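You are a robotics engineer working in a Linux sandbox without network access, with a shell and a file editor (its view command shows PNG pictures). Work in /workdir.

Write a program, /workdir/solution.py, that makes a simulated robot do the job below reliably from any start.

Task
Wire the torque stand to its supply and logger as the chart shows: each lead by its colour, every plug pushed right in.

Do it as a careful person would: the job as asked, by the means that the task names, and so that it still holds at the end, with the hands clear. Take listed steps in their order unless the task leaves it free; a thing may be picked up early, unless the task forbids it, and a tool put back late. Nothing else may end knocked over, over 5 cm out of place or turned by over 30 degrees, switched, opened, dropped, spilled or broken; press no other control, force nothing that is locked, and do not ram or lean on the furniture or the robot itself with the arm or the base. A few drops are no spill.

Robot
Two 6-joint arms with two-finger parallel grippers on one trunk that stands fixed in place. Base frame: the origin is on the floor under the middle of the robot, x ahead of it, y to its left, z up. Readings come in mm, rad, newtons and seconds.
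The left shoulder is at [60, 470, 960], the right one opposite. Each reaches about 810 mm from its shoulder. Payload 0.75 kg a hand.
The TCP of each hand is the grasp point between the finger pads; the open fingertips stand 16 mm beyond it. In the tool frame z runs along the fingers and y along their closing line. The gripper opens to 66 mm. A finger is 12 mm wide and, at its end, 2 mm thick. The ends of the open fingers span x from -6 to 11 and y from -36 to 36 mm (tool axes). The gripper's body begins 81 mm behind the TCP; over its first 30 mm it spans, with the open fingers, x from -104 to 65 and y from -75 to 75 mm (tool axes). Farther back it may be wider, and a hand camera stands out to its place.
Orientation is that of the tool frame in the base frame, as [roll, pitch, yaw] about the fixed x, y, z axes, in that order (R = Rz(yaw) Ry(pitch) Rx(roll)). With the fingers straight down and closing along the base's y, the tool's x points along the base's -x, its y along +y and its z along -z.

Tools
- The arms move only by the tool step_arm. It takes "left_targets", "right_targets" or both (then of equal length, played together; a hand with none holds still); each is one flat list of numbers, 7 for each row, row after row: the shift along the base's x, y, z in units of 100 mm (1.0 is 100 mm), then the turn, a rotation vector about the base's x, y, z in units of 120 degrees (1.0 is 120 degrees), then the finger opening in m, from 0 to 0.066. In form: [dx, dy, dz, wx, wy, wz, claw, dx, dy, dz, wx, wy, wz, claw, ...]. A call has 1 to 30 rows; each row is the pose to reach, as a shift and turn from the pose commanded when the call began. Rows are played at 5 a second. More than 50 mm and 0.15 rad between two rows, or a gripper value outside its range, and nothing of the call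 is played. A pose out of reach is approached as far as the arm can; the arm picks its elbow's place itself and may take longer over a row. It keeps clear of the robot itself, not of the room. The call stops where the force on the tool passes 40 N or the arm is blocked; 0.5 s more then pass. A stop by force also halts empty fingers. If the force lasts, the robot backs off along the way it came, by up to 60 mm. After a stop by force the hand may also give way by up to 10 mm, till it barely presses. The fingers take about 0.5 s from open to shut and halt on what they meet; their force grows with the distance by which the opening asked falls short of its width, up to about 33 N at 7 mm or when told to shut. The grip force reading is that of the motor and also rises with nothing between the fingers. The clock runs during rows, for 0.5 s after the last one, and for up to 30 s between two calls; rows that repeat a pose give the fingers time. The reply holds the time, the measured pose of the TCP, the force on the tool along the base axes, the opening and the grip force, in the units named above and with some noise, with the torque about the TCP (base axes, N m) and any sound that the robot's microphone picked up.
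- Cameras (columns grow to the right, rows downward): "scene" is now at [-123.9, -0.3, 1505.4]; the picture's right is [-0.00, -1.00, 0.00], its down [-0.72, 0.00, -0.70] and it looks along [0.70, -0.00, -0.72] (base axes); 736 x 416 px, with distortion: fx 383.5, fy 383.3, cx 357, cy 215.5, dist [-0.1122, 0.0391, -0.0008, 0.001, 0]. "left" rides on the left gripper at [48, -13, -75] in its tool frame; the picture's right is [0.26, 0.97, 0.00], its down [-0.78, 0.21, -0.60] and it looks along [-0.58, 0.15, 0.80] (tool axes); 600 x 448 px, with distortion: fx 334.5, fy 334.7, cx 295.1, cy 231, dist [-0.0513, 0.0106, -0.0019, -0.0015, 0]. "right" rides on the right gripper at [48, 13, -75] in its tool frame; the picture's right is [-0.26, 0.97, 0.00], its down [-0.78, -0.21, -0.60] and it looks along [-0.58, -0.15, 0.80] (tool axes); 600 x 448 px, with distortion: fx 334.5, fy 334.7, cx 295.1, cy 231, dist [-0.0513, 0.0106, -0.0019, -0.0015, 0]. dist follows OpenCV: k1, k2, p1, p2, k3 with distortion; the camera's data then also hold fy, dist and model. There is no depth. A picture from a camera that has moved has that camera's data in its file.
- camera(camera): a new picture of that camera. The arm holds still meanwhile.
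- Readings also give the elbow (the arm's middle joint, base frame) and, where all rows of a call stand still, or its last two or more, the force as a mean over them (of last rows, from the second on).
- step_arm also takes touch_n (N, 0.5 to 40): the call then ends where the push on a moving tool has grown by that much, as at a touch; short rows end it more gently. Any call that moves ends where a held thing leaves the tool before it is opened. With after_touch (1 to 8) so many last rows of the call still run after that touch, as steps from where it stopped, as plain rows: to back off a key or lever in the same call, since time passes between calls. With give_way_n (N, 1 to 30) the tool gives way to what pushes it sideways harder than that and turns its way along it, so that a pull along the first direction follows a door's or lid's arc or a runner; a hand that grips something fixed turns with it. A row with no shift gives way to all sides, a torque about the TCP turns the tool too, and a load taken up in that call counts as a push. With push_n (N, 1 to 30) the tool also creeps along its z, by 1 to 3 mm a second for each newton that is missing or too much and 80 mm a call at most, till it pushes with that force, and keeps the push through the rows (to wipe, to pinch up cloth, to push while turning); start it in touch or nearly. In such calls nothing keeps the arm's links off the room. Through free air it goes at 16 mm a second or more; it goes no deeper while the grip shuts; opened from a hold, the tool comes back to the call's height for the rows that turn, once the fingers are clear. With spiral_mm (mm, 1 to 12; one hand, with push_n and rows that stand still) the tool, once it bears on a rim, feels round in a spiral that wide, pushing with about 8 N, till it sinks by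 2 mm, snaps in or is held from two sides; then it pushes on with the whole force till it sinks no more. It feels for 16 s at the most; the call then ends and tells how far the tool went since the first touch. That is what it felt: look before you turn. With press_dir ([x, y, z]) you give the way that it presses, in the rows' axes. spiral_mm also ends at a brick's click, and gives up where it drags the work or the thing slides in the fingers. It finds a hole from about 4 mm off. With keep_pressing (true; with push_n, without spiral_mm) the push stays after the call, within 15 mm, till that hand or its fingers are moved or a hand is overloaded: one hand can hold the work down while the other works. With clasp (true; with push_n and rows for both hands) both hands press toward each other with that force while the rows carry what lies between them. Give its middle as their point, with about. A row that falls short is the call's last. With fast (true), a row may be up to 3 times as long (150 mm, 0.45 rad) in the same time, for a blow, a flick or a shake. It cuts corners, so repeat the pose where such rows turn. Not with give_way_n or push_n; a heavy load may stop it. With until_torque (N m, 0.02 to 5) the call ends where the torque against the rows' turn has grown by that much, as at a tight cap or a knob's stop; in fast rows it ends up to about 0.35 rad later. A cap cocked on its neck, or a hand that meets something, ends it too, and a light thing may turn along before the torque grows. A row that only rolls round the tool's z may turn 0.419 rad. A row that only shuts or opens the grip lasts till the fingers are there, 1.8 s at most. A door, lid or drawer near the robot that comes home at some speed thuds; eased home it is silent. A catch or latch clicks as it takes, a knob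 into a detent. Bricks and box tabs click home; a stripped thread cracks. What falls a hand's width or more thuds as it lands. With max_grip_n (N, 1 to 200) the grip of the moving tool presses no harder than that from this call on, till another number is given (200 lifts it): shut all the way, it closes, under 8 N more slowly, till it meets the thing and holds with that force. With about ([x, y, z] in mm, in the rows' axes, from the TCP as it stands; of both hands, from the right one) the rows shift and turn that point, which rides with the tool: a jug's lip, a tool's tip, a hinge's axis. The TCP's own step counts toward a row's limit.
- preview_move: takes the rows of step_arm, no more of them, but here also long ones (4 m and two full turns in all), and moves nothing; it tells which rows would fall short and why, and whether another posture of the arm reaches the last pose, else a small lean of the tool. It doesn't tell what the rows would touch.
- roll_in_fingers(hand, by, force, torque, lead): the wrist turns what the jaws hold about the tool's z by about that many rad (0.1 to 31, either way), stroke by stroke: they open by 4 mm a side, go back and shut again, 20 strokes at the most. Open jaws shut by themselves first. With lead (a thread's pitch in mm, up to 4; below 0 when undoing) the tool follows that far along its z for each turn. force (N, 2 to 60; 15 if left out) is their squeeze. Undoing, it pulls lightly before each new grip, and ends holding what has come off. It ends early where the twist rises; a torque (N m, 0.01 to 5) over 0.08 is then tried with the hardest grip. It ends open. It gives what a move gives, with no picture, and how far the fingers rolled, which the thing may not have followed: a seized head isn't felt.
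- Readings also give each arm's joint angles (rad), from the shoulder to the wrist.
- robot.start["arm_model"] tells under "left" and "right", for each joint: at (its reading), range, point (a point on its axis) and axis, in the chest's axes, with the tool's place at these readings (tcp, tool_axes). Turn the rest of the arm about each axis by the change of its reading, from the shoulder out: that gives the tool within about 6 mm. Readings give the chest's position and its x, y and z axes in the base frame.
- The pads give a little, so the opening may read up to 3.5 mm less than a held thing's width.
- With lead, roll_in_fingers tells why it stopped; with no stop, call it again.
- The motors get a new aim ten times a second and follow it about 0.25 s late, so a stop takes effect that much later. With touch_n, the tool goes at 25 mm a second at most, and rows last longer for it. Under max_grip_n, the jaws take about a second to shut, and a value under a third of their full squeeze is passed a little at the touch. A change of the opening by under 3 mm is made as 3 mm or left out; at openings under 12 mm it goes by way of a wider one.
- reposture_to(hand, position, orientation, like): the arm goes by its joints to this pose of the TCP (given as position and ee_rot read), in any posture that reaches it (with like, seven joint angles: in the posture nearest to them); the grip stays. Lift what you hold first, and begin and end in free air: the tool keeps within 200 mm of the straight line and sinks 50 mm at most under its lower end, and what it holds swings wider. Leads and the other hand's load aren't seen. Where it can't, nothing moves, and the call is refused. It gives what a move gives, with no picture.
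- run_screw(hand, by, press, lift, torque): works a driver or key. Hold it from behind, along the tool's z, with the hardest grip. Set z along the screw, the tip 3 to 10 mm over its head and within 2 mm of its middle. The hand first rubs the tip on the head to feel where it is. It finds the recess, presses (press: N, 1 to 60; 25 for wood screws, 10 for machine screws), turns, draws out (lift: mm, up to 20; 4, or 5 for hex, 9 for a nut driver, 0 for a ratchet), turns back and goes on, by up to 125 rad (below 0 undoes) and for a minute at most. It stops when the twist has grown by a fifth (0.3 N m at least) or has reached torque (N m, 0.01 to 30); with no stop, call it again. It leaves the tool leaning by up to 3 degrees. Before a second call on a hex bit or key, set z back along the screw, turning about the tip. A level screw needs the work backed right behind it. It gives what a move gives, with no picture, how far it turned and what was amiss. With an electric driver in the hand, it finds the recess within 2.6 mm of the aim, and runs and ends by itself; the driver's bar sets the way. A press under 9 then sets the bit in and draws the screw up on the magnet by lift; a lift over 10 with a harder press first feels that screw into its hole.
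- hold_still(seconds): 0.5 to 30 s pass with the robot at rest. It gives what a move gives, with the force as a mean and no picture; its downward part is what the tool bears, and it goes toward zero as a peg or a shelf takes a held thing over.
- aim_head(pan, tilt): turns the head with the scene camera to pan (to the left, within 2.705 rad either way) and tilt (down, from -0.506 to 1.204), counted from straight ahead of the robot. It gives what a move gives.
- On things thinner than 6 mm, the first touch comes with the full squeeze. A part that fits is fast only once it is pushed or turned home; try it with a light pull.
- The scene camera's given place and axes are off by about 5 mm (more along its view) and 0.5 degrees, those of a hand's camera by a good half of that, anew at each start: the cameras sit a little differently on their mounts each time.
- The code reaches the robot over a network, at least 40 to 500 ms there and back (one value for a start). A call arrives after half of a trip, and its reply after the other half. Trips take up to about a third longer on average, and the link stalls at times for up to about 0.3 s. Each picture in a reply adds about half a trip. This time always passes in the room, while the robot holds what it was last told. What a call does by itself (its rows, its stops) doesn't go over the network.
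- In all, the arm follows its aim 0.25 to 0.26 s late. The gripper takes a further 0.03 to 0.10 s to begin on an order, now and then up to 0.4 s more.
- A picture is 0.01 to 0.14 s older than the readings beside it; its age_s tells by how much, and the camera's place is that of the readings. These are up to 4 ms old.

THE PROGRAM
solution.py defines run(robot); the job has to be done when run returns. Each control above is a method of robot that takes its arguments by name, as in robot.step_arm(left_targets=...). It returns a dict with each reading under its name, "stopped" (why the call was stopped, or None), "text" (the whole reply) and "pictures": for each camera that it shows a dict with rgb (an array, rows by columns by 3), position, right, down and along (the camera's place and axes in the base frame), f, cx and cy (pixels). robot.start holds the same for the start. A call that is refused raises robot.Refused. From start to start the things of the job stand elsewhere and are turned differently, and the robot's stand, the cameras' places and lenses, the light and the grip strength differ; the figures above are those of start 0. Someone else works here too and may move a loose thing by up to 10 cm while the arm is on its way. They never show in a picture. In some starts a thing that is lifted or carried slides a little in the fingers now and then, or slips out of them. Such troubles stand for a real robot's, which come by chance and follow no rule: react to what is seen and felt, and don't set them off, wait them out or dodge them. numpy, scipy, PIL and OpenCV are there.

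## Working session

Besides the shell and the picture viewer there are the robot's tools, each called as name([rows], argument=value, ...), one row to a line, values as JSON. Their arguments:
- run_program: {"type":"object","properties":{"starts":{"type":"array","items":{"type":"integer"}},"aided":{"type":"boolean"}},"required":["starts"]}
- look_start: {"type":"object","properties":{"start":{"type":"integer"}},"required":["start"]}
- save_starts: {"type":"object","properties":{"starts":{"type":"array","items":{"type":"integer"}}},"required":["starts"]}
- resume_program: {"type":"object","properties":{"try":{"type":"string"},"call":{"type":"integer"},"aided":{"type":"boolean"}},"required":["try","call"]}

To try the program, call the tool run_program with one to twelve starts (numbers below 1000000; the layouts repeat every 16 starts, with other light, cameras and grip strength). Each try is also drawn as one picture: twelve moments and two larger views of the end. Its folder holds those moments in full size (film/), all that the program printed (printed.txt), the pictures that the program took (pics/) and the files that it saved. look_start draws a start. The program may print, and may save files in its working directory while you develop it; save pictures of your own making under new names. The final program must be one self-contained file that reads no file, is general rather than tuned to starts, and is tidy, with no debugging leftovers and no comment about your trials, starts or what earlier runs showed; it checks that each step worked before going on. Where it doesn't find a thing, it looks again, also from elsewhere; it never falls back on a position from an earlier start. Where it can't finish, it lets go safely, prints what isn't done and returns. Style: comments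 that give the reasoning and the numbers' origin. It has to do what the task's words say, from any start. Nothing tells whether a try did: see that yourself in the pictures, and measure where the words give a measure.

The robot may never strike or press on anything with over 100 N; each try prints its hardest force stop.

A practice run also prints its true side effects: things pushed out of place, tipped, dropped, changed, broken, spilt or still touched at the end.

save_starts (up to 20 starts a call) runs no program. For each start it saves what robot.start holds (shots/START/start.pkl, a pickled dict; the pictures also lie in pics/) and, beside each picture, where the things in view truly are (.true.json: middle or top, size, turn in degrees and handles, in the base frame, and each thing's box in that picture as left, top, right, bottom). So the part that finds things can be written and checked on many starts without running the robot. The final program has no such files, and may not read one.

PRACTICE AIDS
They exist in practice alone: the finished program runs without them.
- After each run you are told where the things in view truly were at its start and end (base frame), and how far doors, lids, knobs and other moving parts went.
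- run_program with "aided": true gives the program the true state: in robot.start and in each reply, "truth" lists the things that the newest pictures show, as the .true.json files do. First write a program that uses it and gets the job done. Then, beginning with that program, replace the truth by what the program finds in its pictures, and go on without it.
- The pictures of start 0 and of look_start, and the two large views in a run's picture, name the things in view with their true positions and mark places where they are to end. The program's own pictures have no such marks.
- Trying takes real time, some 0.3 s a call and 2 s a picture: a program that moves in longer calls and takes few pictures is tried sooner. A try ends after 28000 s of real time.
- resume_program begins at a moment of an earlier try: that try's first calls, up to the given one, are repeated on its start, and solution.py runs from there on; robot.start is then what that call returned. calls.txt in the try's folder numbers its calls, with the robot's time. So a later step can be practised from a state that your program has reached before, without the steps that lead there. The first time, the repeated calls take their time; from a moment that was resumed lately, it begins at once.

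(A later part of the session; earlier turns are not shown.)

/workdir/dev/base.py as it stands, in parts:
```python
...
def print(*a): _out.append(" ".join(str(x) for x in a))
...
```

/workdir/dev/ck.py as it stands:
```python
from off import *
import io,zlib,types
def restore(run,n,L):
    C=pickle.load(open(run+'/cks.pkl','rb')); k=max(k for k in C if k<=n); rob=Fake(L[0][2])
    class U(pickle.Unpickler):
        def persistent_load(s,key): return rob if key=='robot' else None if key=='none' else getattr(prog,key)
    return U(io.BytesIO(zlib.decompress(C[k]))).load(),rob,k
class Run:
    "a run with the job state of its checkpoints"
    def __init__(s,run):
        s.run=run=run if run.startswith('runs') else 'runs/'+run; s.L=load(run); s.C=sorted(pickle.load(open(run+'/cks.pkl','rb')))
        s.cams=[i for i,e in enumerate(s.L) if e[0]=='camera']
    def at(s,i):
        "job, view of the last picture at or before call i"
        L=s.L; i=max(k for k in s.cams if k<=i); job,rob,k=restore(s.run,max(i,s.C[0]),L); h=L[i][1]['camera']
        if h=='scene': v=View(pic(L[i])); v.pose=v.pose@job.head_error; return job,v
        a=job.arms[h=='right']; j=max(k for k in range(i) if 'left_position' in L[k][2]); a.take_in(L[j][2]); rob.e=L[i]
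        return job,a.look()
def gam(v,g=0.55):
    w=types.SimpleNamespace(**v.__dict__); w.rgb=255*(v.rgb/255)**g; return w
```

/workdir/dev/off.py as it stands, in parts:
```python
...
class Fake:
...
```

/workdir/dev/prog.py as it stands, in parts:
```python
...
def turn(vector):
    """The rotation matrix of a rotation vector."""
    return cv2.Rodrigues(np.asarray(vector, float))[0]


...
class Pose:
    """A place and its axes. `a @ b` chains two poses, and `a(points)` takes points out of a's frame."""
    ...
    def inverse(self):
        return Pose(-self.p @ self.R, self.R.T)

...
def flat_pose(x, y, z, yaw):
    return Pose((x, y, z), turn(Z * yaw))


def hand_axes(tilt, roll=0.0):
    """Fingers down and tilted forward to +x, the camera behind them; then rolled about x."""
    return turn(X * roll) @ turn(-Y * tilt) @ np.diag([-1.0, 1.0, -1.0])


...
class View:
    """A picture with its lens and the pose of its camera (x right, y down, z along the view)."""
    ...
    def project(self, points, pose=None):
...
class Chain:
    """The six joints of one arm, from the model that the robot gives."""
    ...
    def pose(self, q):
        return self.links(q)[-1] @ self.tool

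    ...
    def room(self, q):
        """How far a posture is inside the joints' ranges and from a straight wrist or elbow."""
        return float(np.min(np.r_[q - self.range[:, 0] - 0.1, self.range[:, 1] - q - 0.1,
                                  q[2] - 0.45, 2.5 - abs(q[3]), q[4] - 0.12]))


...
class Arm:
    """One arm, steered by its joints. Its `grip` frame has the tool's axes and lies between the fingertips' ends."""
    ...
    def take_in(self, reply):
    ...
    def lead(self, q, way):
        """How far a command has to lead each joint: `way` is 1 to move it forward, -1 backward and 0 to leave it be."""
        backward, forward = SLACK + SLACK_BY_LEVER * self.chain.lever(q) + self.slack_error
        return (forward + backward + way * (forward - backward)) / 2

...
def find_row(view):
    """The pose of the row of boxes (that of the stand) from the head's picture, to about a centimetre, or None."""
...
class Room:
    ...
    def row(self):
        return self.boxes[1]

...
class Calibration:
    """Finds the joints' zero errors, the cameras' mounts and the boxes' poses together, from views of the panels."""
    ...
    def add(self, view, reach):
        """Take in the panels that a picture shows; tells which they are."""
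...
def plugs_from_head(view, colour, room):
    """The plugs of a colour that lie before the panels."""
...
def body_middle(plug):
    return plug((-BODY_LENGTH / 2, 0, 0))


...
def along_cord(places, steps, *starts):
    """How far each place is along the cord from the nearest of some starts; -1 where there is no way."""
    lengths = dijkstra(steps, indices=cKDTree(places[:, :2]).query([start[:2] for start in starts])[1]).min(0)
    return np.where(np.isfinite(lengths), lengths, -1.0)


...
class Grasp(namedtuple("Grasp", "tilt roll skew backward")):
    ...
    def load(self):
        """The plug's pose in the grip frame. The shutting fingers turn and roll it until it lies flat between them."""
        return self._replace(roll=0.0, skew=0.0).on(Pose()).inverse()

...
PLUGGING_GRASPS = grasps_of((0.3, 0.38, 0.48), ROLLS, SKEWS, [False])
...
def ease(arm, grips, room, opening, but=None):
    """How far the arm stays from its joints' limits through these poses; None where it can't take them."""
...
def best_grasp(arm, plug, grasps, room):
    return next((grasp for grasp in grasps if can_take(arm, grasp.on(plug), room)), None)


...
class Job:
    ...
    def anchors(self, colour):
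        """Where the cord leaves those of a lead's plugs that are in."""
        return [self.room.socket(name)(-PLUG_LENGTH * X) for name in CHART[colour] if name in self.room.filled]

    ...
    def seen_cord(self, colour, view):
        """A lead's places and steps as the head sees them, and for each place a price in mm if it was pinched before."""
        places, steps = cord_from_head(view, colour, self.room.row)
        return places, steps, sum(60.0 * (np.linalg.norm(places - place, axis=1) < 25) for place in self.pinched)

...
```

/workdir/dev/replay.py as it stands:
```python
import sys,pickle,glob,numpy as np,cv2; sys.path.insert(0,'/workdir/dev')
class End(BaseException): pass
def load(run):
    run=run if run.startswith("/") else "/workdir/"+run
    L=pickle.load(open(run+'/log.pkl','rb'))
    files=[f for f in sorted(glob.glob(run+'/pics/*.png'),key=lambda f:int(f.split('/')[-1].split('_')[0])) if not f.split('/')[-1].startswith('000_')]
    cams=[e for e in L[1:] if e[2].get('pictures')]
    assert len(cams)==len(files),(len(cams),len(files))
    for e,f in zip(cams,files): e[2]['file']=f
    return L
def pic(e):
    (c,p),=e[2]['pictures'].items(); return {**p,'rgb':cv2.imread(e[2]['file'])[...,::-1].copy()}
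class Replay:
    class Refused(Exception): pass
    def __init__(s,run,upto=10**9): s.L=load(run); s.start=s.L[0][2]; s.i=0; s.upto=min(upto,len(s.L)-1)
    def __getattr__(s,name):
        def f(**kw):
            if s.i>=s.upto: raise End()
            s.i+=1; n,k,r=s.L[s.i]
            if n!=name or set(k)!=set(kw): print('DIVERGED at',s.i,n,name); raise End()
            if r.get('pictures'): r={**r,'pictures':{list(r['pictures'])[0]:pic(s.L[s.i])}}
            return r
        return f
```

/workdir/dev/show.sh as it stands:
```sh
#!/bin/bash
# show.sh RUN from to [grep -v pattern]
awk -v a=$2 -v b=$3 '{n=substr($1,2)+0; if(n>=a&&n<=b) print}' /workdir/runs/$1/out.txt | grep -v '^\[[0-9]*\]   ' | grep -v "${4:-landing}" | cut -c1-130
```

```bash
cd /workdir; cat > dev/lg.py <<'E'
import pickle,numpy as np,sys
L=pickle.load(open('/workdir/runs/%s/log.pkl'%sys.argv[1],'rb'))
n=int(open('/workdir/runs/%s/calls.txt'%sys.argv[1]).read().split('\n')[-2].split()[0]); base=n-(len(L)-1)
for i in range(int(sys.argv[2]),int(sys.argv[3])+1):
    n,kw,r=L[i-base]
    h='right' if 'right_targets' in kw or kw.get('hand')=='right' else 'left'
    if h+'_position' in r: print(i,n[:4],len(kw.get(h+'_targets',[]))//7,r[h+'_position'],r[h+'_ft_force'],r[h+'_width'],np.round(r[h+'_joint angles'],2)[[0,1,3,4,5,6]],(r['stopped'] or '')[:70],'OOR'*('out of reach' in r['text']))
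E
python3 dev/lg.py 027_start7 619 628; python3 dev/lg.py 027_start7 640 646; dev/show.sh 027_start12 309 368 "landing\|step -13\|step -8\|step -4" | cut -c1-100;  python3 dev/lg.py 027_start12 360 368; python3 dev/v.py 027_start7 1 3 130,20,330,330 545 549 625 027_start12 321 325 365
```

```text
619 step 3 [407.6, 20.7, 794.2] [-28.7, -7.3, 2.1] 12.2 [0.92 1.01 0.83 0.11 1.18 0.85]  
620 step 3 [407.6, 20.7, 794.2] [-31.9, -4.0, 2.8] 12.2 [0.92 1.01 0.83 0.11 1.18 0.85]  
621 step 3 [407.4, 21.1, 794.0] [2.8, 2.8, 2.1] 11.9 [0.92 1.01 0.82 0.1  1.18 0.86] stopped in row 3 (right hand): the force on the tool passed its limit  
622 step 3 [407.3, 21.2, 794.0] [0.6, 2.6, -4.0] 11.9 [0.92 1.01 0.82 0.1  1.18 0.86]  
623 step 5 [408.7, 22.2, 798.1] [6.8, 8.8, -1.2] 27.0 [0.92 1.   0.82 0.1  1.18 0.86]  
624 step 4 [411.9, 20.6, 847.4] [6.4, 8.8, -1.5] 27.0 [0.92 0.92 0.82 0.1  1.23 0.86]  
626 step 10 [376.4, 25.1, 827.9] [3.8, 7.8, -1.3] 27.0 [ 1.09  0.73  1.31 -0.4   0.75  1.29]  
627 step 14 [382.7, 29.5, 807.6] [-3.3, -4.2, 0.7] 27.0 [ 1.09  0.79  1.28 -0.42  0.72  1.31]  
628 step 27 [254.1, -478.6, 1097.2] [4.1, -0.4, 3.5] 27.0 [-0.07 -0.54  1.95  0.02  1.72 -0.07]  
640 step 5 [395.6, 26.7, 831.5] [-3.1, 7.1, 0.5] 27.0 [ 1.04  0.73  1.27 -0.39  0.99  1.27]  
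642 step 4 [378.1, 26.8, 816.4] [3.7, -6.4, -2.4] 27.0 [ 1.07  0.73  1.34 -0.42  0.94  1.34]  
643 step 10 [384.1, 23.9, 797.2] [-3.5, 4.8, 1.0] 27.0 [ 1.06  0.78  1.32 -0.43  0.91  1.35]  
644 step 5 [383.7, 23.5, 796.0] [-5.0, 7.1, 2.3] 6.2 [ 1.06  0.78  1.31 -0.43  0.91  1.34]  
645 step 3 [384.2, 23.9, 796.2] [-13.7, 4.1, -0.3] 6.2 [ 1.06  0.78  1.31 -0.42  0.92  1.33]  
646 step 3 [384.2, 23.8, 796.1] [-16.3, 4.0, 0.1] 6.2 [ 1.06  0.78  1.31 -0.42  0.92  1.33]  
[309] == blue left SUPPLY OUT 2 [-57.  426.    6.5] 60.00
[311] hover [-14.04  -0.94   0.  ] 2.55 (0.38, 0.0, 0.0, False)
[313] near [ 0.04 -0.56 -1.19] 0.97 z 7.10 offset 0
[316] down [ 1.27 -0.54  1.05] [ 0.93 -0.59  1.75]
[317] shut 11.80
[319] load [ 0.63 -0.91  0.59] [-0.12  0.33 -2.91] 0.70  11.80
[319] covering []
[321] load [-0.04  0.06 -0.05] [-0.38  0.07  0.25] 0.80  11.80
[323] load [-0.12  0.04 -0.12] [-0.34  0.08 -0.04] 0.75  11.80
[323] marks [-0.07 -0.36] [-0.06 -0.32]
[327] step 1.20 [ 1.34 -5.77 -0.12] [-4.3   2.31  1.12]
[328] press 7 [ 2.37 -5.88  0.1 ] [-11.17   1.69   2.55] 11.80
[329] press 7 [ 2.37 -5.88  0.1 ] [-12.39   2.37   3.11] 11.80
[329] RANGE 2.17
[335] step 1.20 [ 0.28 -0.96  0.03] [-6.68  2.92  2.33]
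[336] press 7 [ 0.29 -1.26 -0.12] [-10.37   0.2    0.61] 11.80
[336] MISS [0. 0.] [-1.26 -0.12]
[342] step 1.20 [ 0.19 -0.68 -0.94] [-5.99  2.29  1.57]
[343] press 7 [ 0.18 -0.81 -1.04] [-8.52  0.8   0.33] 11.80
[343] MISS [0.25 0.  ] [-0.81 -1.04]
[349] step 1.20 [ 0.56 -0.23  0.96] [-4.68  2.5   2.08]
[350] press 7 [ 0.66 -0.35  0.96] [-9.45 -0.34  1.45] 11.80
[351] press 11 [ 0.86 -0.45  1.12] [-13.38   0.27   2.09] 11.80
[352] press 14 [ 1.67 -0.94  1.64] [-17.91   1.04   4.33] 11.80
[353] press 17 [ 4.78 -1.5   3.33] [-14.63  -1.29   0.59] 11.80
[354] press 20 [ 5.79 -1.57  2.99] [-21.45   0.28   1.05] 11.80
[355] press 23 [ 6.02 -1.82  2.77] [-28.82   1.21   4.31] 11.80
[356] press 26 [ 6.01 -1.92  2.77] [-29.74   0.2    3.81] 11.80
[357] press 29 [ 6.11 -1.92  2.67] [-30.92  -2.06   2.09] 11.80
[358] press 32 [ 6.19 -2.06  2.56] [-34.36  -1.14   1.35] 11.80
[359] press 35 [ 7.4  -2.2   2.75] [-33.31  -2.05   0.73] 11.80
[360] press 35 [ 7.92 -2.2   2.66] [-39.1   -0.56   0.94] 11.80
[361] STOPPED stopped in row 3 (left hand): the force on the tool passed its limit at 40 N (the read
[361] press 35 [ 7.56 -1.01  2.85] [-39.68   0.34   1.18] 11.80
[365] seat SUPPLY OUT 2 3.06 0.97
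[367] PRINT something is in the way behind the blue plug; looking again
360 step 3 [462.9, 276.8, 793.7] [-39.1, -0.3, 0.7] 11.8 [ 0.54  0.47  1.91 -0.41  0.54  0.98]  
361 step 3 [462.5, 278.0, 793.9] [-4.3, 3.3, 7.5] 11.8 [ 0.54  0.47  1.92 -0.42  0.55  0.98] stopped in row 3 (left hand): the force on the tool passed its limit a 
362 step 3 [462.3, 277.8, 793.7] [-5.9, 1.6, -1.7] 11.8 [ 0.54  0.47  1.91 -0.42  0.55  0.98]  
363 step 5 [462.9, 278.1, 794.0] [-0.4, 0.7, -1.5] 26.9 [ 0.54  0.47  1.91 -0.42  0.55  0.97]  
364 step 4 [453.8, 271.3, 833.6] [4.5, -2.4, -3.3] 26.9 [ 0.56  0.36  1.93 -0.36  0.61  0.93]  
366 step 4 [434.7, 274.6, 821.0] [4.9, -2.6, -1.6] 26.9 [ 0.57  0.34  2.02 -0.38  0.53  0.94]  
367 step 12 [443.8, 275.8, 801.5] [-4.1, 2.3, 0.8] 26.9 [ 0.56  0.4   2.   -0.41  0.49  0.98]  
368 step 15 [253.0, 478.5, 1083.7] [1.3, -0.2, -3.2] 26.9 [-0.06 -0.55  2.    0.02  1.69 -0.06]  
```

View /workdir/tmp/a.png

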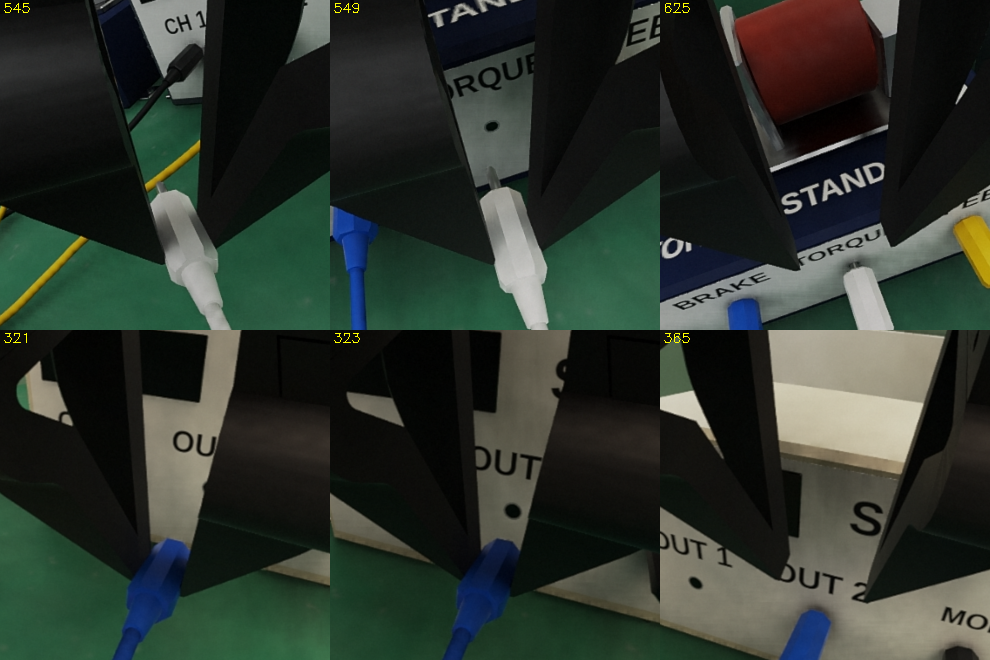

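```bash
cd /workdir; sed -n 1,310p src/70_plugs.py; python3 - <<'E'
import pickle
L=pickle.load(open('/workdir/runs/027_start7/log.pkl','rb')); print(L[621][2]['stopped'])
E
```

```text
# ---------------------------------------------------------------- seeing plugs

# A plug's frame lies in the middle of its body's front face, with x along the pin. The body is an
# octagon, and a cone leads from it to the cord. The sizes were fitted to close pictures.
BODY_WIDTH, BODY_LENGTH, PLUG_LENGTH = 13.0, 27.0, 39.5
CONE_RADII = (4.4, 2.8)
CORD_RADIUS = 2.0
PINS = {"red": (10.0, 2.0), "blue": (10.0, 2.0),              # length and radius
        "black": (14.0, 1.3), "yellow": (14.0, 1.3), "white": (14.0, 1.3)}


def prism(sides, *rings):
    """The corners of a body of rings (x, radius) round the x axis, with a flat side down."""
    angles = (np.arange(sides) + 0.5) * 2 * np.pi / sides
    return np.array([(x, radius * np.sin(a), radius * np.cos(a)) for x, radius in rings for a in angles])


def plug_pieces(colour):
    """Body, cone, pin and the first stretch of cord."""
    corner, (length, radius) = BODY_WIDTH / 2 / np.cos(np.pi / 8), PINS[colour]
    return [prism(8, (0, corner), (-BODY_LENGTH, corner)),
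            prism(24, (-BODY_LENGTH, CONE_RADII[0]), (-PLUG_LENGTH, CONE_RADII[1])),
            prism(16, (0, radius), (length - 1, radius), (length, radius - 1)),
            prism(12, (-PLUG_LENGTH, CORD_RADIUS + 0.2), (-PLUG_LENGTH - 12, CORD_RADIUS + 1))]


def finger_pieces(opening):
    """The last 36 mm of the left and the right finger in the grip frame, as fitted to their outlines."""
    finger = np.array([(-5, 0, 0), (5, 0, 0), (-5, 1.64, 0), (5, 1.64, 0),
                       (-17, 3.27, -36), (-17, 3.67, -36), (12.4, 3.67, -36), (12.4, 17.1, -36)])
    return [(finger + Y * opening / 2) * [1, side, 1] for side in (1, -1)]


def ramp(value, low, high):
    return np.clip((value - low) / (high - low), 0, 1)


def greenness(rgb):
    """How much a colour looks like the bench's mat, from 0 to 1."""
    r, g, b = np.moveaxis(rgb + 4, -1, 0)
    return ramp(g / r, 1.15, 1.35) * ramp(g / b, 1.03, 1.15)


def likeness(rgb, colour, mat):
    """How much each pixel looks like a plug of this colour, from 0 to 1; `mat` is the mat's brightness."""
    r, g, b = np.moveaxis(rgb + 6, -1, 0)
    top, least = np.maximum(np.maximum(r, g), b), np.minimum(np.minimum(r, g), b)
    if colour == "red":
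        return ramp(r / np.maximum(g, b), 1.3, 2.0)
    if colour == "blue":
        return ramp(b / r, 1.4, 2.0) * ramp(b / g, 1.05, 1.35)
    if colour == "yellow":
        return ramp(g / b, 1.6, 2.3) * ramp(r / g, 0.8, 1.0) * ramp(g / r, 0.5, 0.65)
    if colour == "white":
        return ramp(least / top, 0.6, 0.75) * ramp(top / mat, 0.6, 0.9)
    return (1 - greenness(rgb)) * ramp(least / top, 0.45, 0.6) * (1 - ramp(top / mat, 0.6, 0.9))


def mat_brightness(view):
    green = view.rgb[::4, ::4][greenness(view.rgb[::4, ::4]) > 0.9]
    return float(np.percentile(green[:, 1], 65)) if len(green) > 50 else 110.0


def inside(pixels, corners, margin):
    """Which pixels lie within `margin` of the convex hull of some corners."""
    hull = cv2.convexHull(np.float32(corners))
    return np.array([cv2.pointPolygonTest(hull, (float(x), float(y)), True) > -margin for x, y in pixels], bool)


def outline(view, pieces, used, covers=(), gap=2.0):
    """Points along the joint outline of convex pieces.

    Gives each point as weights of all the pieces' corners, and its outward normal in the picture.
    `covers` are further pieces that may hide the outline.
    """
    corners = [view.project(piece) for piece in list(pieces) + list(covers)]
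    first = np.cumsum([0] + [len(piece) for piece in pieces])
    weights, normals = [], []
    for k in used:
        a = cv2.convexHull(np.float32(corners[k]), returnPoints=False).ravel()
        b = np.roll(a, -1)
        edges = corners[k][b] - corners[k][a]
        lengths = np.linalg.norm(edges, axis=1) + 1e-9
        ends = np.cumsum(lengths)
        along = np.arange(gap / 2, ends[-1], gap)
        edge = np.searchsorted(ends, along)
        part = 1 - (ends[edge] - along) / lengths[edge]
        pixels = corners[k][a[edge]] + part[:, None] * edges[edge]
        free = np.ones(len(along), bool)
        for m, other in enumerate(corners):
            if m != k:
                free &= ~inside(pixels, other, 2.0)
        weight = np.zeros((len(along), first[-1]))
        weight[np.arange(len(along)), first[k] + a[edge]] = 1 - part
        weight[np.arange(len(along)), first[k] + b[edge]] = part
        normal = edges[edge, ::-1] * [1, -1] / lengths[edge, None]
        normal *= np.sign(((pixels - corners[k].mean(0)) * normal).sum(1))[:, None]
        weights.append(weight[free])
        normals.append(normal[free])
    return np.vstack(weights), np.vstack(normals)


def find_edges(view, pixels, normals, reach, belongs):
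    """Where along each normal a thing ends, to a fraction of a pixel; nan where no such edge shows.

    `belongs` tells of colours how much they look like the thing.
    """
    if not len(pixels):
        return np.zeros(0)
    steps = np.arange(-reach - 3, reach + 3.01, 0.5)
    profile = view.sample(pixels[:, None] + steps[:, None] * normals[:, None])
    windows = np.lib.stride_tricks.sliding_window_view(np.nan_to_num(profile), 13, axis=1)
    own, beyond = windows[..., :3].mean(-1), windows[..., -3:].mean(-1)
    # The best place is where the thing's colour ends and the colour changes fastest.
    drop = belongs(own) - belongs(beyond)
    change = np.linalg.norm(windows[..., 4] - windows[..., 8], axis=-1)
    best = (ramp(drop, 0.2, 0.6) * change * (1 - 0.3 * (steps[6:-6] / reach) ** 2)).argmax(1)
    pick = np.arange(len(pixels)), best
    contrast = own[pick] - beyond[pick]
    # A blurred edge mixes two colours: summing the thing's share over the window tells where it lies.
    share = np.einsum("ncs,nc->ns", windows[pick] - beyond[pick][..., None], contrast)
    share /= (contrast ** 2).sum(1)[:, None] + 1e-6
    offset = (share[:, 2:-2].sum(1) - 4.5) / 2
    good = ((drop[pick] > 0.35) & (np.linalg.norm(contrast, axis=1) > 14) & (np.abs(offset) < 1)
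            & np.isfinite(profile).all((1, 2)))
    return np.where(good, steps[6:-6][best] + offset, np.nan)


Fit = namedtuple("Fit", "pose share")


def fit_outline(view, pieces, used, belongs, pose, spread, covers, reaches, keep_range):
    """Refine a pose until the pieces' outline lies on the picture's edges.

    `spread` is how far the pose may be off, as three shifts and three turns in its own axes. The outline
    tells the distance only by its size, and dark things look thin; `keep_range` leaves the distance as it is.
    Gives the pose and the share of the outline that was found there.
    """
    corners, spread, values = np.vstack(pieces), np.array(spread, float), np.zeros(6)
    middle = pieces[0].mean(0)
    ray = middle - pose.inverse()(view.pose.p)
    farther = np.r_[ray, np.cross(middle, ray)] / norm(ray) * spread
    prior = np.eye(6) + keep_range * np.outer(farther, farther) / 0.1 ** 2
    for reach in reaches:
        now = pose @ nudge(values * spread)
        weights, normals = outline(view, [now(piece) for piece in pieces], used, covers)
        points = weights @ corners
        pixels = view.project(now(points))
        found = find_edges(view, pixels, normals, reach, belongs)
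        ok = np.isfinite(found)
        if ok.sum() < 12:
            return Fit(pose, 0.0)
        edges = pixels[ok] + found[ok, None] * normals[ok]

        def misses(values):
            return ((view.project((pose @ nudge(values * spread))(points[ok])) - edges) * normals[ok]).sum(1)

        for _ in range(6):
            miss = misses(values)
            J = np.array([(misses(values + step) - miss) / 1e-3 for step in np.eye(6) * 1e-3]).T
            # Neighbouring points err alike, so each counts as if it were a pixel off; far ones count less.
            weight = 1 / (1 + (miss / (0.25 * reach)) ** 2)
            values = values - np.linalg.solve((J.T * weight) @ J + prior, (J.T * weight) @ miss + prior @ values)
    share = np.sum(np.abs(misses(values)) < 0.8) / len(pixels)
    return Fit(pose @ nudge(values * spread), float(share))


def fingers_in(view):
    return [view.arm.grip(view.q)(piece) for piece in finger_pieces(view.width)]


def fit_plug(view, colour, pose, spread, held=False, reaches=(8, 4, 2, 1.5), keep_range=False):
    mat = mat_brightness(view)

    def plastic(rgb):
        return likeness(rgb, colour, mat)

    # Of a held plug, only the finger on the camera's side hides a part.
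    covers = fingers_in(view)
    if held:
        covers = [covers[int(view.arm.mount.p[1] < 0)]]
    # The pin mirrors its surroundings, so only body and cone are fitted.
    return fit_outline(view, plug_pieces(colour), (0, 1), plastic, pose, spread, covers, reaches, keep_range)


# What speaks for a plug at a place, as (x, y, weight) in its frame: its colour on body, cone and cord,
# and none of it beside and ahead. Seen at a slant the body looks wider, hence the room round it.
PLUG_PATTERN = np.array(
    [(x, y, 1 / 12) for x in (-3, -10, -17, -24) for y in (-4, 0, 4)] + [(x, 0, 0.1) for x in (-33, -40, -48)]
    + [(x, side * y, -0.09) for x, y in ((-3, 12), (-13, 12), (-24, 12), (-38, 8), (-48, 8)) for side in (1, -1)]
    + [(x, y, -0.1) for x, y in ((10, 5), (10, -5), (14, 0), (21, 0), (27, 0))])

# How each colour differs from the mat in the head's pictures, in units of the mat's green.
FAR_COLOURS = {"red": (1.6, -0.6, -0.35), "blue": (0.0, 0.05, 1.4), "yellow": (2.2, 1.35, -0.15), "white": (1.9, 1.45, 1.7)}

Sighting = namedtuple("Sighting", "pose score")


def against_mat(view):
    """The mat's colour round each pixel, and how the pixel differs from that in units of its green; nan off the mat."""
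    green = np.float32(greenness(view.rgb) > 0.9)
    cover = cv2.GaussianBlur(green, (0, 0), 7)[..., None] + 1e-4
    mat = cv2.GaussianBlur(view.rgb * green[..., None], (0, 0), 7) / cover + 1
    return mat, np.where(cover > 0.15, (view.rgb - mat) / mat[..., 1:2], np.nan)


def far_likeness(view, colour):
    """The share of a plug's colour in each pixel, and of a pin's glint. From the head both mix with the mat."""
    mat, change = against_mat(view)
    shares, agreements = {}, {}
    for which, difference in FAR_COLOURS.items():
        wanted = np.minimum(difference, np.maximum(235 - mat, 20) / mat[..., 1:2])      # bright things saturate
        size = np.linalg.norm(wanted, axis=2)
        shares[which] = (change * wanted).sum(2) / size ** 2
        agreements[which] = shares[which] * size / (np.linalg.norm(change, axis=2) + 1e-3)
    best = np.max(list(agreements.values()), 0)
    if colour == "black":
        # A thin cord or a shadow is dark too, but keeps some of the mat's green.
        lost = 1 - (view.rgb[..., 1] - view.rgb[..., 0]) / np.maximum(mat[..., 1] - mat[..., 0], 1)
        share = (ramp(lost, 0.35, 0.9) * ramp(-change[..., 1], 0.1, 0.3) * (1 - ramp(change[..., 0], 0.15, 0.35))
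                 * (1 - ramp(agreements["blue"], 0.0, 0.3)))
    else:
        share = np.clip(shares[colour], 0, 1.1) * ramp(best, 0.8, 0.93) * (agreements[colour] == best)
    glint = ramp(np.minimum(change[..., 0], change[..., 2] + 0.1), 0.05, 0.5)
    return np.float32(share), np.float32(glint)


def search_plugs(view, chance, places, height, glint=None):
    """The likeliest plugs at some places on a level plane, best first. `chance` is the picture's likeness."""
    places = np.c_[places, np.full(len(places), height)]
    likely = view.sample(view.project(places), chance) > 0.45
    places = places[likely][::1 + likely.sum() // 2500]
    if not len(places):
        return []

    def seen(image, spots, yaw, unknown):
        spots = np.c_[np.add(spots, [BODY_LENGTH / 2, 0]), np.zeros(len(spots))] @ turn(Z * yaw).T
        return np.nan_to_num(view.sample(view.project(places[:, None] + spots), image), nan=unknown)

    yaws = np.radians(np.arange(-180, 180, 6))
    scores = np.array([seen(chance, PLUG_PATTERN[:, :2], yaw, 0.4) @ PLUG_PATTERN[:, 2] for yaw in yaws])
    if glint is not None:
        scores += [0.4 * np.maximum(seen(glint, [(8, 0), (11, 0), (9, 7), (9, -7)], yaw, 0) @ [0.5, 0.5, -0.5, -0.5], 0)
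                   for yaw in yaws]
    score, yaw, found = scores.max(0), yaws[scores.argmax(0)], []
    while len(found) < 5 and score.max() > 0.3:
        i = score.argmax()
        found.append(Sighting(flat_pose(*places[i], yaw[i]) @ Pose((BODY_LENGTH / 2, 0, 0)), float(score[i])))
        score[block_distance(found[-1].pose.inverse()(places), (-40, 0, 0), (5, 0, 0)) < 12] = 0
    return found


# The mat from the bench's front edge to the panels.
STRIP = grid(np.arange(-BENCH_FRONT, -12, 2.0), np.arange(15 - BENCH_SIDE, BENCH_SIDE - 15, 2.0))


def plugs_from_head(view, colour, room):
    """The plugs of a colour that lie before the panels."""
    chance, glint = far_likeness(view, colour)
    for name in CHART[colour]:
        if name in room.filled:
            corners = view.project(room.socket(name)(np.vstack(plug_pieces(colour))))
            cv2.fillConvexPoly(chance, np.int32(cv2.convexHull(np.float32(corners)) + 0.5), 0.0)
    places = room.row(np.c_[STRIP, np.zeros(len(STRIP))])
    if colour == "black":
        # The robot's base plate is as dark as this plug, and may hide the bench's edge.
        eye = view.pose.p
        places = places[eye[0] + (places[:, 0] - eye[0]) * (eye[2] - PLATE_TOP) / (eye[2] - room.bench) > PLATE_FRONT]
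    return search_plugs(view, chance, places[:, :2], room.bench + BODY_WIDTH / 2, glint if colour == "black" else None)


def near_likeness(view, colour):
    """A hand picture's likeness to a colour. What the fingers hide is unknown; they go on as a fan out of the picture."""
    chance = np.float32(likeness(view.rgb, colour, mat_brightness(view)))
    for piece in fingers_in(view):
        corners = view.project(piece)
        cv2.fillConvexPoly(chance, np.int32(cv2.convexHull(np.float32(
            np.vstack([corners, 4 * corners[4:] - 3 * corners[:4].mean(0)])))), np.nan)
    return chance


def fit_lying(view, colour, pose, error):
    """Fit a plug on the bench. Black merges with its own shadow, so its outline says nothing of its height."""
    return fit_plug(view, colour, pose, [error, error, 0.6 * error, 0.2, 0.01 if colour == "black" else 0.06, 0.035 * error],
                    reaches=(12, 8, 4, 2, 1.5)[error < 3:], keep_range=colour == "black")


def plug_from_hand(view, colour, near, radius, bench):
    """The pose of the plug nearest to a place, or None if there is none within some distance."""
    places = grid(*[np.arange(-radius, radius + 1, 1.75)] * 2)
    places = places[np.linalg.norm(places, axis=1) <= radius] + near[:2]
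    found = []
    for seen in search_plugs(view, near_likeness(view, colour), places, bench + BODY_WIDTH / 2)[:3]:
        fit = fit_lying(view, colour, seen.pose, 4)
        if seen.score > 0.55 and fit.share > 0.15 and seen.score + fit.share > 1.15:
            found.append(lying(fit.pose, view, bench))
    return min(found, key=lambda plug: norm(body_middle(plug)[:2] - near[:2]), default=None)


def body_middle(plug):
    return plug((-BODY_LENGTH / 2, 0, 0))


def lying(plug, view, bench):
    """A fitted plug, level and at the bench's distance; only one that is clearly higher lies on a cord."""
    middle, height = body_middle(plug), bench + BODY_WIDTH / 2
    if middle[2] < height + 1.8:
        middle = middle + (middle - view.pose.p) * (height - middle[2]) / (middle[2] - view.pose.p[2])
    return flat_pose(*middle, plug.yaw) @ Pose((BODY_LENGTH / 2, 0, 0))
stopped in row 3 (right hand): the force on the tool passed its limit at 40 N (the readings are from after the stop); the commanded pose is now the measured one
```

```bash
cd /workdir; cat dev/u3.py
```

```text
from off import *
import time
# dry run of the planning for laying aside, on the start pictures
got=[]
def mc(arm,colour,spot,route,room):
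    g=cord_grip(arm,spot,route,room); got.append('%s%s n%d z%.2f,%.2f d%.0f'%(colour[:3],arm.hand[0],len(route),*g.R[:2,2],last[4]))
    path=[arm.joints_for(g)]
    for m in route: path+=arm.line(m@g,path[-1])
    got[-1]+=' c%.0f'%min(room.clearance(arm.grip(q)(hand_points(4))) for q in path)
def nt(*a):
    global last; last=a
prog.move_cord=mc; prog.note=nt
for s in map(int,sys.argv[1:]) if sys.argv[1:] else range(16):
    st=pickle.load(open(f'shots/{s}/start.pkl','rb')); v=View(st['pictures']['scene']); row=find_row(v)
    job=Job(Fake(st)); job.room=Calibration(job.arms,row).room; got.clear(); t=time.time()
    for c in LANES:
        try: job.clear_away(c,v)
        except Trouble as e: print(s,e)
    out=[]; t=time.time()-t
    for c,lane in LANES.items():
        ps=[LoosePlug(c,row@lane@flat_pose(-235,d,6.5,np.pi)) for d in (-30,30)]
        for p,name in job.tasks(c,ps):
            w=job.way(p,name); out.append(('%.1f%s'%(w[0],w[1].hand[0]) if w else 'None')+'*'*(name in FIRST_SOCKETS))
    print(s,' | '.join(got),' '.join(out),'%.1f'%t)
```

```bash
cd /workdir; cat > dev/u5.py <<'E'
from off import *
seen=set()
for s in range(16):
    st=pickle.load(open(f'shots/{s}/start.pkl','rb')); v=View(st['pictures']['scene']); row=find_row(v)
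    key=(round(row.p[0]/50-.5),round(row.p[1]/50))
    if key in seen: continue
    seen.add(key)
    job=Job(Fake(st)); job.room=room=Calibration(job.arms,row).room
    o=[]
    for arm in job.arms:
        for x,y in ((-20,470),(20,410),(60,430)):
            t=''
            for yaw in range(90,181,15):
                g=best_grasp(arm,row@flat_pose(x,y*arm.side,6.5,-np.radians(yaw)*arm.side),PLUGGING_GRASPS,room)
                t+='-' if g is None else str(min(9,int(g.cost*10)))
            o.append(t)
    c=[v.project(row([(x,y,0)]))[0].round() for x,y in ((170,610),(170,-610))]
    print(s,row.p[:2].round(),' '.join(o),*c)
E
PYTHONPATH=$PYTHONPATH:dev python3 dev/u5.py; python3 - <<'E'
import cv2,numpy as np,glob
a=cv2.imread(sorted(glob.glob('/workdir/runs/027_start2/pics/*scene.png'))[7]); b=cv2.imread(sorted(glob.glob('/workdir/runs/027_start7/pics/*scene.png'))[7])
cv2.imwrite('/workdir/tmp/a.png',np.vstack([cv2.resize(i[60:340,80:680],None,fx=1.5,fy=1.5) for i in (a,b)]))
E
```

```text
0 [531.  46.] 0000023 000025- 000369- 0000003 0000259 000269- [140. 197.] [543. 196.]
1 [477.   2.] 0000025 000025- 0000006 0000025 000025- 0000038 [172. 166.] [563. 172.]
2 [518. 101.] 0000252 0000387 000369- 0000002 0000259 0002399 [222. 113.] [567. 166.]
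3 [486. -52.] 0000002 000025- 0000006 0000032 0000277 000003- [176. 154.] [518. 128.]
4 [483.  45.] 0000025 000027- 0000036 0000005 000025- 0000038 [221. 136.] [535. 162.]
5 [523. -53.] 0000003 0000259 0000369 0000033 000025- 000369- [139. 248.] [490. 203.]
6 [520.  -6.] 0000025 000025- 0000369 0000025 000025- 000239- [184. 173.] [508. 160.]
7 [428.  49.] 0000022 0000377 0000036 0000003 000025- 0000006 [192. 164.] [584. 202.]
9 [483.  95.] 0000252 0000377 0000036 0000002 0000259 0000036 [203.  93.] [607. 158.]
11 [414.   6.] 0000025 000027- 0000006 0000025 000025- 0000006 [133. 165.] [545. 148.]
```

View /workdir/tmp/a.png

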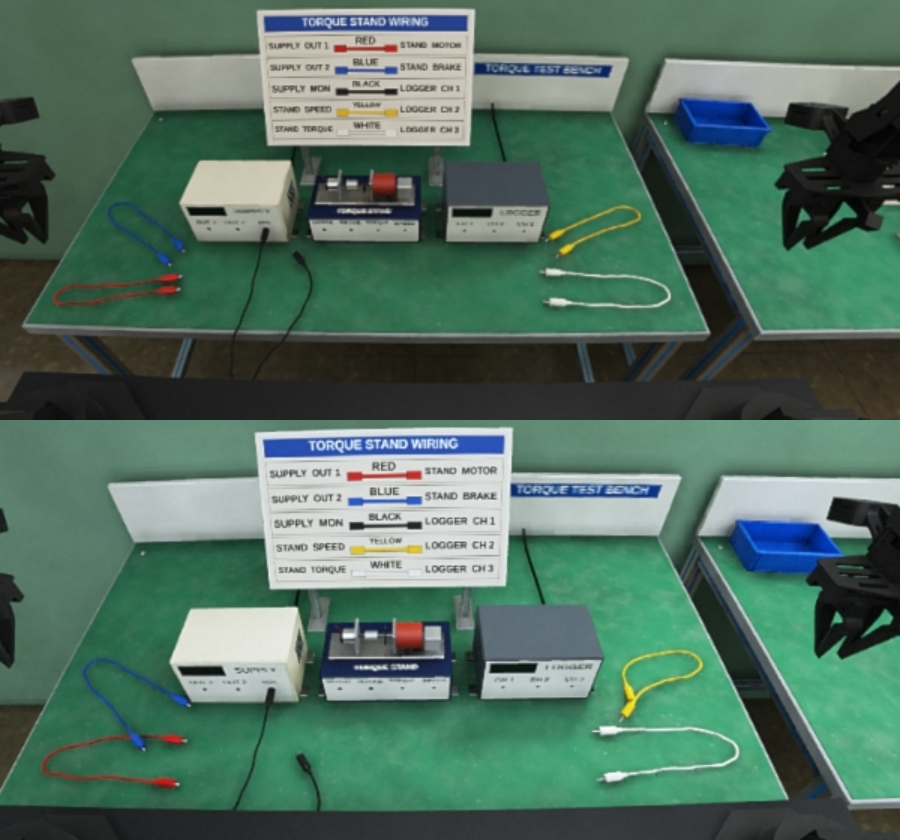

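```bash
cd /workdir; cat > dev/u6.py <<'E'
from off import *
seen=set()
for s in (0,2,5,3,9,7):
    st=pickle.load(open(f'shots/{s}/start.pkl','rb')); v=View(st['pictures']['scene']); row=find_row(v)
    job=Job(Fake(st)); job.room=room=Calibration(job.arms,row).room
    o=[]
    for arm in job.arms:
        for lean in (0,.2,.35,.5):
            best=0
            for x in range(60,320,10):
                lane=row@flat_pose(x,610*arm.side,0,0.7*arm.side)
                for f in (1,-1):
                    g=lane@Pose((0,0,5),turn(-Y*lean))@Pose((0,0,0),turn(Z*np.pi/2*f)@hand_axes(0.))
                    if (ease(arm,[g],room,27) or 0)>.08: best=x
            o.append(best)
        o.append('|')
    print(s,row.p[:2].round(),*o,g.R[:,2].round(2))
E
PYTHONPATH=$PYTHONPATH:dev python3 dev/u6.py
```

```text
0 [531.  46.] 70 110 130 150 | 90 130 150 170 | [ 0.37 -0.31 -0.88]
2 [518. 101.] 60 100 130 150 | 110 140 160 180 | [ 0.37 -0.31 -0.88]
5 [523. -53.] 100 140 160 180 | 70 110 140 160 | [ 0.37 -0.31 -0.88]
3 [486. -52.] 150 190 210 230 | 100 140 160 180 | [ 0.37 -0.3  -0.88]
9 [483.  95.] 100 150 170 200 | 140 170 190 210 | [ 0.37 -0.3  -0.88]
7 [428.  49.] 180 220 250 270 | 180 210 240 260 | [ 0.37 -0.3  -0.88]
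```

```bash
cd /workdir; cat > /tmp/q.py <<'E'
from ck import *
for run,i,c in (('027_start5',413,'red'),('027_start5',415,'red'),('027_start5',438,'red'),('027_start15',414,'red'),('027_start15',527,'red'),('027_start15',572,'red'),('027_start12',267,'blue'),('027_start2',372,'yellow'),('027_start7',307,'yellow')):
    job,v=Run(run).at(i); room=job.room
    places,steps,tried=job.seen_cord(c,v)
    f=along_cord(places,steps,job.anchors(c)[0]) if job.anchors(c) else np.zeros(1)
    print(run,i,[(room.row.inverse()(body_middle(s.pose))[:2].round().tolist(),round(np.degrees(s.pose.yaw)),round(s.score,2)) for s in plugs_from_head(v,c,room)],f.max().round(),room.row.inverse()(places[f.argmax()]).round())
E
PYTHONPATH=$PYTHONPATH:dev python3 /tmp/q.py; dev/show.sh 027_start12 267 308 | cut -c1-140; dev/show.sh 027_start2 352 372; python3 dev/v.py 027_start12 1 3 130,20,330,330 269 283 297 027_start2 354 356 392
```

```text
027_start5 413 [([-47.0, 326.0], 36, 0.92), ([-161.0, 278.0], -168, 0.43), ([-123.0, 286.0], 12, 0.41), ([-99.0, 336.0], -180, 0.33)] 172.0 [-205.  288.    2.]
027_start5 415 [([-49.0, 324.0], 36, 0.95), ([-59.0, 332.0], 156, 0.43), ([-105.0, 292.0], -150, 0.39), ([-157.0, 278.0], -168, 0.38), ([-127.0, 338.0], 168, 0.36)] 171.0 [-205.  288.    2.]
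027_start5 438 [([-17.0, 310.0], 48, 1.08), ([-39.0, 332.0], 12, 0.42), ([-133.0, 306.0], -162, 0.38)] 175.0 [-205.  274.    2.]
027_start15 414 [([-43.0, 340.0], 36, 0.92), ([-167.0, 338.0], -174, 0.37), ([-67.0, 338.0], 156, 0.33), ([-99.0, 338.0], -174, 0.32)] 164.0 [-205.  284.    2.]
027_start15 527 [([-23.0, 316.0], 48, 0.73), ([-49.0, 336.0], 18, 0.5), ([-167.0, 280.0], -144, 0.45), ([-127.0, 306.0], -156, 0.4), ([-89.0, 324.0], -162, 0.37)] 207.0 [-205.  256.    2.]
027_start15 572 [([-13.0, 350.0], 36, 0.71), ([-127.0, 268.0], -126, 0.41), ([-47.0, 326.0], -144, 0.4), ([-167.0, 246.0], -156, 0.38), ([-41.0, 310.0], 48, 0.33)] 202.0 [-191.  204.    2.]
027_start12 267 [([-47.0, 418.0], 48, 0.41)] 496.0 [-35. 432.   2.]
027_start2 372 [([-39.0, -82.0], 24, 0.56), ([-13.0, -362.0], 138, 0.52), ([-83.0, -104.0], -150, 0.51), ([-155.0, -180.0], -132, 0.44), ([-167.0, -224.0], 138, 0.42)] 405.0 [ -13. -368.    2.]
027_start7 307 [([-35.0, -428.0], 138, 1.07)] 0.0 [ -15. -452.    2.]
[267] == fetch blue left [-47. 426.   2.] 13.42 [-120.26  382.9     2.  ]
[273] cord 11.80 [-0.81  0.35 -2.29] [-0.14  0.24  2.44] moved [-4.13 -9.76  0.75] [-5.9   6.26  9.75] z [-0.1  -0.11 -0.99]
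[273] PRINT the fingers missed the blue cord or caught more than it; looking again
[281] == fetch blue left [-67. 410.   2.] 31.11 [-108.9   336.04    2.  ]
[287] cord 11.80 [ 0.32 -0.31 -0.57] [ 0.46 -0.18  2.59] moved [6.73 0.71 0.  ] [  0.     0.   -10.06] z [ 0.  0. -1.]
[287] PRINT the fingers missed the blue cord or caught more than it; looking again
[295] == fetch blue left [-71. 384.   2.] 53.67 [-112.9   310.04    2.  ]
[301] cord 11.80 [0.61 0.58 0.57] [-1.59  2.15  8.97] moved [ 6.05 18.5  -0.75] [-6.7   5.4  -6.49] z [ 0.  0. -1.]
[301] PRINT the fingers missed the blue cord or caught more than it; looking again
[352] == yellow right LOGGER CH 2 [ -13.  -362.     6.5] 144.00
[354] hover [-49.82   1.59   0.  ] 169.68 (0.58, 0.0, 0.4, True)
[357] hover [ 0.47 -0.37  0.  ] -1.20 (0.58, 0.0, -0.4, True)
[359] near [0.26 0.11 0.11] 0.89 z 6.45 offset 30
[363] down [1.08 0.01 1.81] [-4.42 -1.43  4.21]
[364] shut 14.00
[364] PRINT the fingers missed the yellow plug or caught a cord with it; looking again
[372] == fetch yellow right [-173. -210.    2.] 199.01 [ -99.31 -252.37    2.  ]
```

View /workdir/tmp/a.png

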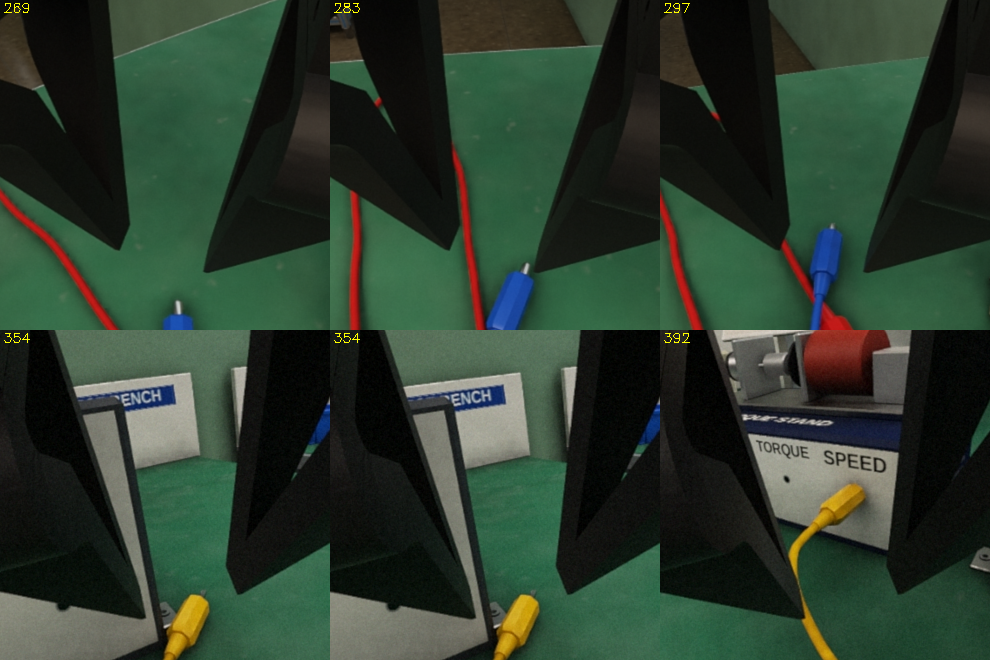

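```bash
cd /workdir; cat > /tmp/q.py <<'E'
from ck import *
import glob
for run in sorted(glob.glob('runs/02[2-7]_*')):
    try: L=pickle.load(open(run+'/log.pkl','rb'))
    except Exception: continue
    if 'arm_model' not in L[0][2]: continue
    for i,(n,kw,r) in enumerate(L):
        if i and r.get('stopped') and n=='step_arm':
            h='right' if 'right_targets' in kw else 'left'
            a=Arm.__new__(Arm); a.hand=h; a.chain=Chain(L[0][2],h); a.sounds=''; a.slack_error=np.zeros((2,6)); a.take_in(r)
            p0=a.read_pose; mid=a.chain.pose(a.q+a.lead(a.q,0)); sh=np.zeros(3); qb=a.q
            for j in range(i+1,min(i+8,len(L))):
                if L[j][0]=='camera': continue
                if h+'_targets' not in L[j][1] or L[j][2]['stopped']: break
                sh+=np.array(L[j][1][h+'_targets'][-7:-4])*100; a.take_in(L[j][2])
                if np.abs(a.q-qb).max()>0.05:
                    est=a.chain.pose(a.q+a.lead(a.q,np.clip((a.q-qb)/.002,-1,1))).p-sh
                    print(run[5:],i,r['stopped'][28:62],'offset',(est-p0.p).round(1),'mid',(mid.p-p0.p).round(1)); break
                qb=a.q
E
PYTHONPATH=$PYTHONPATH:dev python3 /tmp/q.py
```

```text
024_start2 257 : the held thing left the tool; th offset [ 3.2 -0.3  6. ] mid [ 5.1 -1.   9.2]
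024_start2 579 ): the held thing left the tool; t offset [ 2.5  3.4 14.2] mid [ 4.1  4.2 19.4]
024_start3 410 ): the held thing left the tool; t offset [4.1 4.  7.7] mid [ 3.8  3.9 11.6]
024_start3 449 ): the force on the tool passed it offset [ 5.7  4.2 11.8] mid [ 5.2  4.3 14.3]
024_start3 573 ): the force on the tool passed it offset [ 4.6 -6.6  4. ] mid [ 2.2  3.5 10.6]
024_start7 294 : the held thing left the tool; th offset [ 4.9 -0.2  4.3] mid [ 3.1 -0.7  4.4]
024_start7 563 ): the arm was blocked; the comman offset [-4.3 -6.6 16.3] mid [ 2.9 -3.9 14.9]
024_start9 104 ): the arm was blocked; the comman offset [ 2.6  2.2 14.8] mid [ 3.4  4.9 22.5]
026_start1 111 d): the force on the tool changed  offset [3.3 1.9 4.8] mid [5.5 2.  7. ]
026_start1 356 ): the force on the tool changed b offset [ 7.6  3.2 10.4] mid [5.6 1.8 8. ]
026_start1 369 ): the force on the tool changed b offset [3.8 0.9 8.3] mid [5.7 1.8 8. ]
026_start3 232 : the held thing left the tool; th offset [3.1 0.9 7.4] mid [ 5.4 -0.4 10. ]
027_start12 361 : the force on the tool passed its offset [ 4.5 -3.6  7.2] mid [ 4.9 -2.9 11.1]
027_start15 613 : the force on the tool changed by offset [ 2.8 -2.9  5. ] mid [ 3.8 -4.3 10.9]
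027_start2 405 d): the force on the tool changed  offset [ 6.9  2.4 10.7] mid [ 5.8  1.9 11.9]
027_start2 576 ): the held thing left the tool; t offset [ 5.1  2.3 10. ] mid [ 4.9  2.8 14.6]
027_start5 499 ): the force on the tool changed b offset [ 4.3  2.1 12.7] mid [ 5.1  3.6 16.6]
027_start7 621 ): the force on the tool passed it offset [ 4.5  6.1 19.5] mid [ 3.8  4.9 20. ]
```

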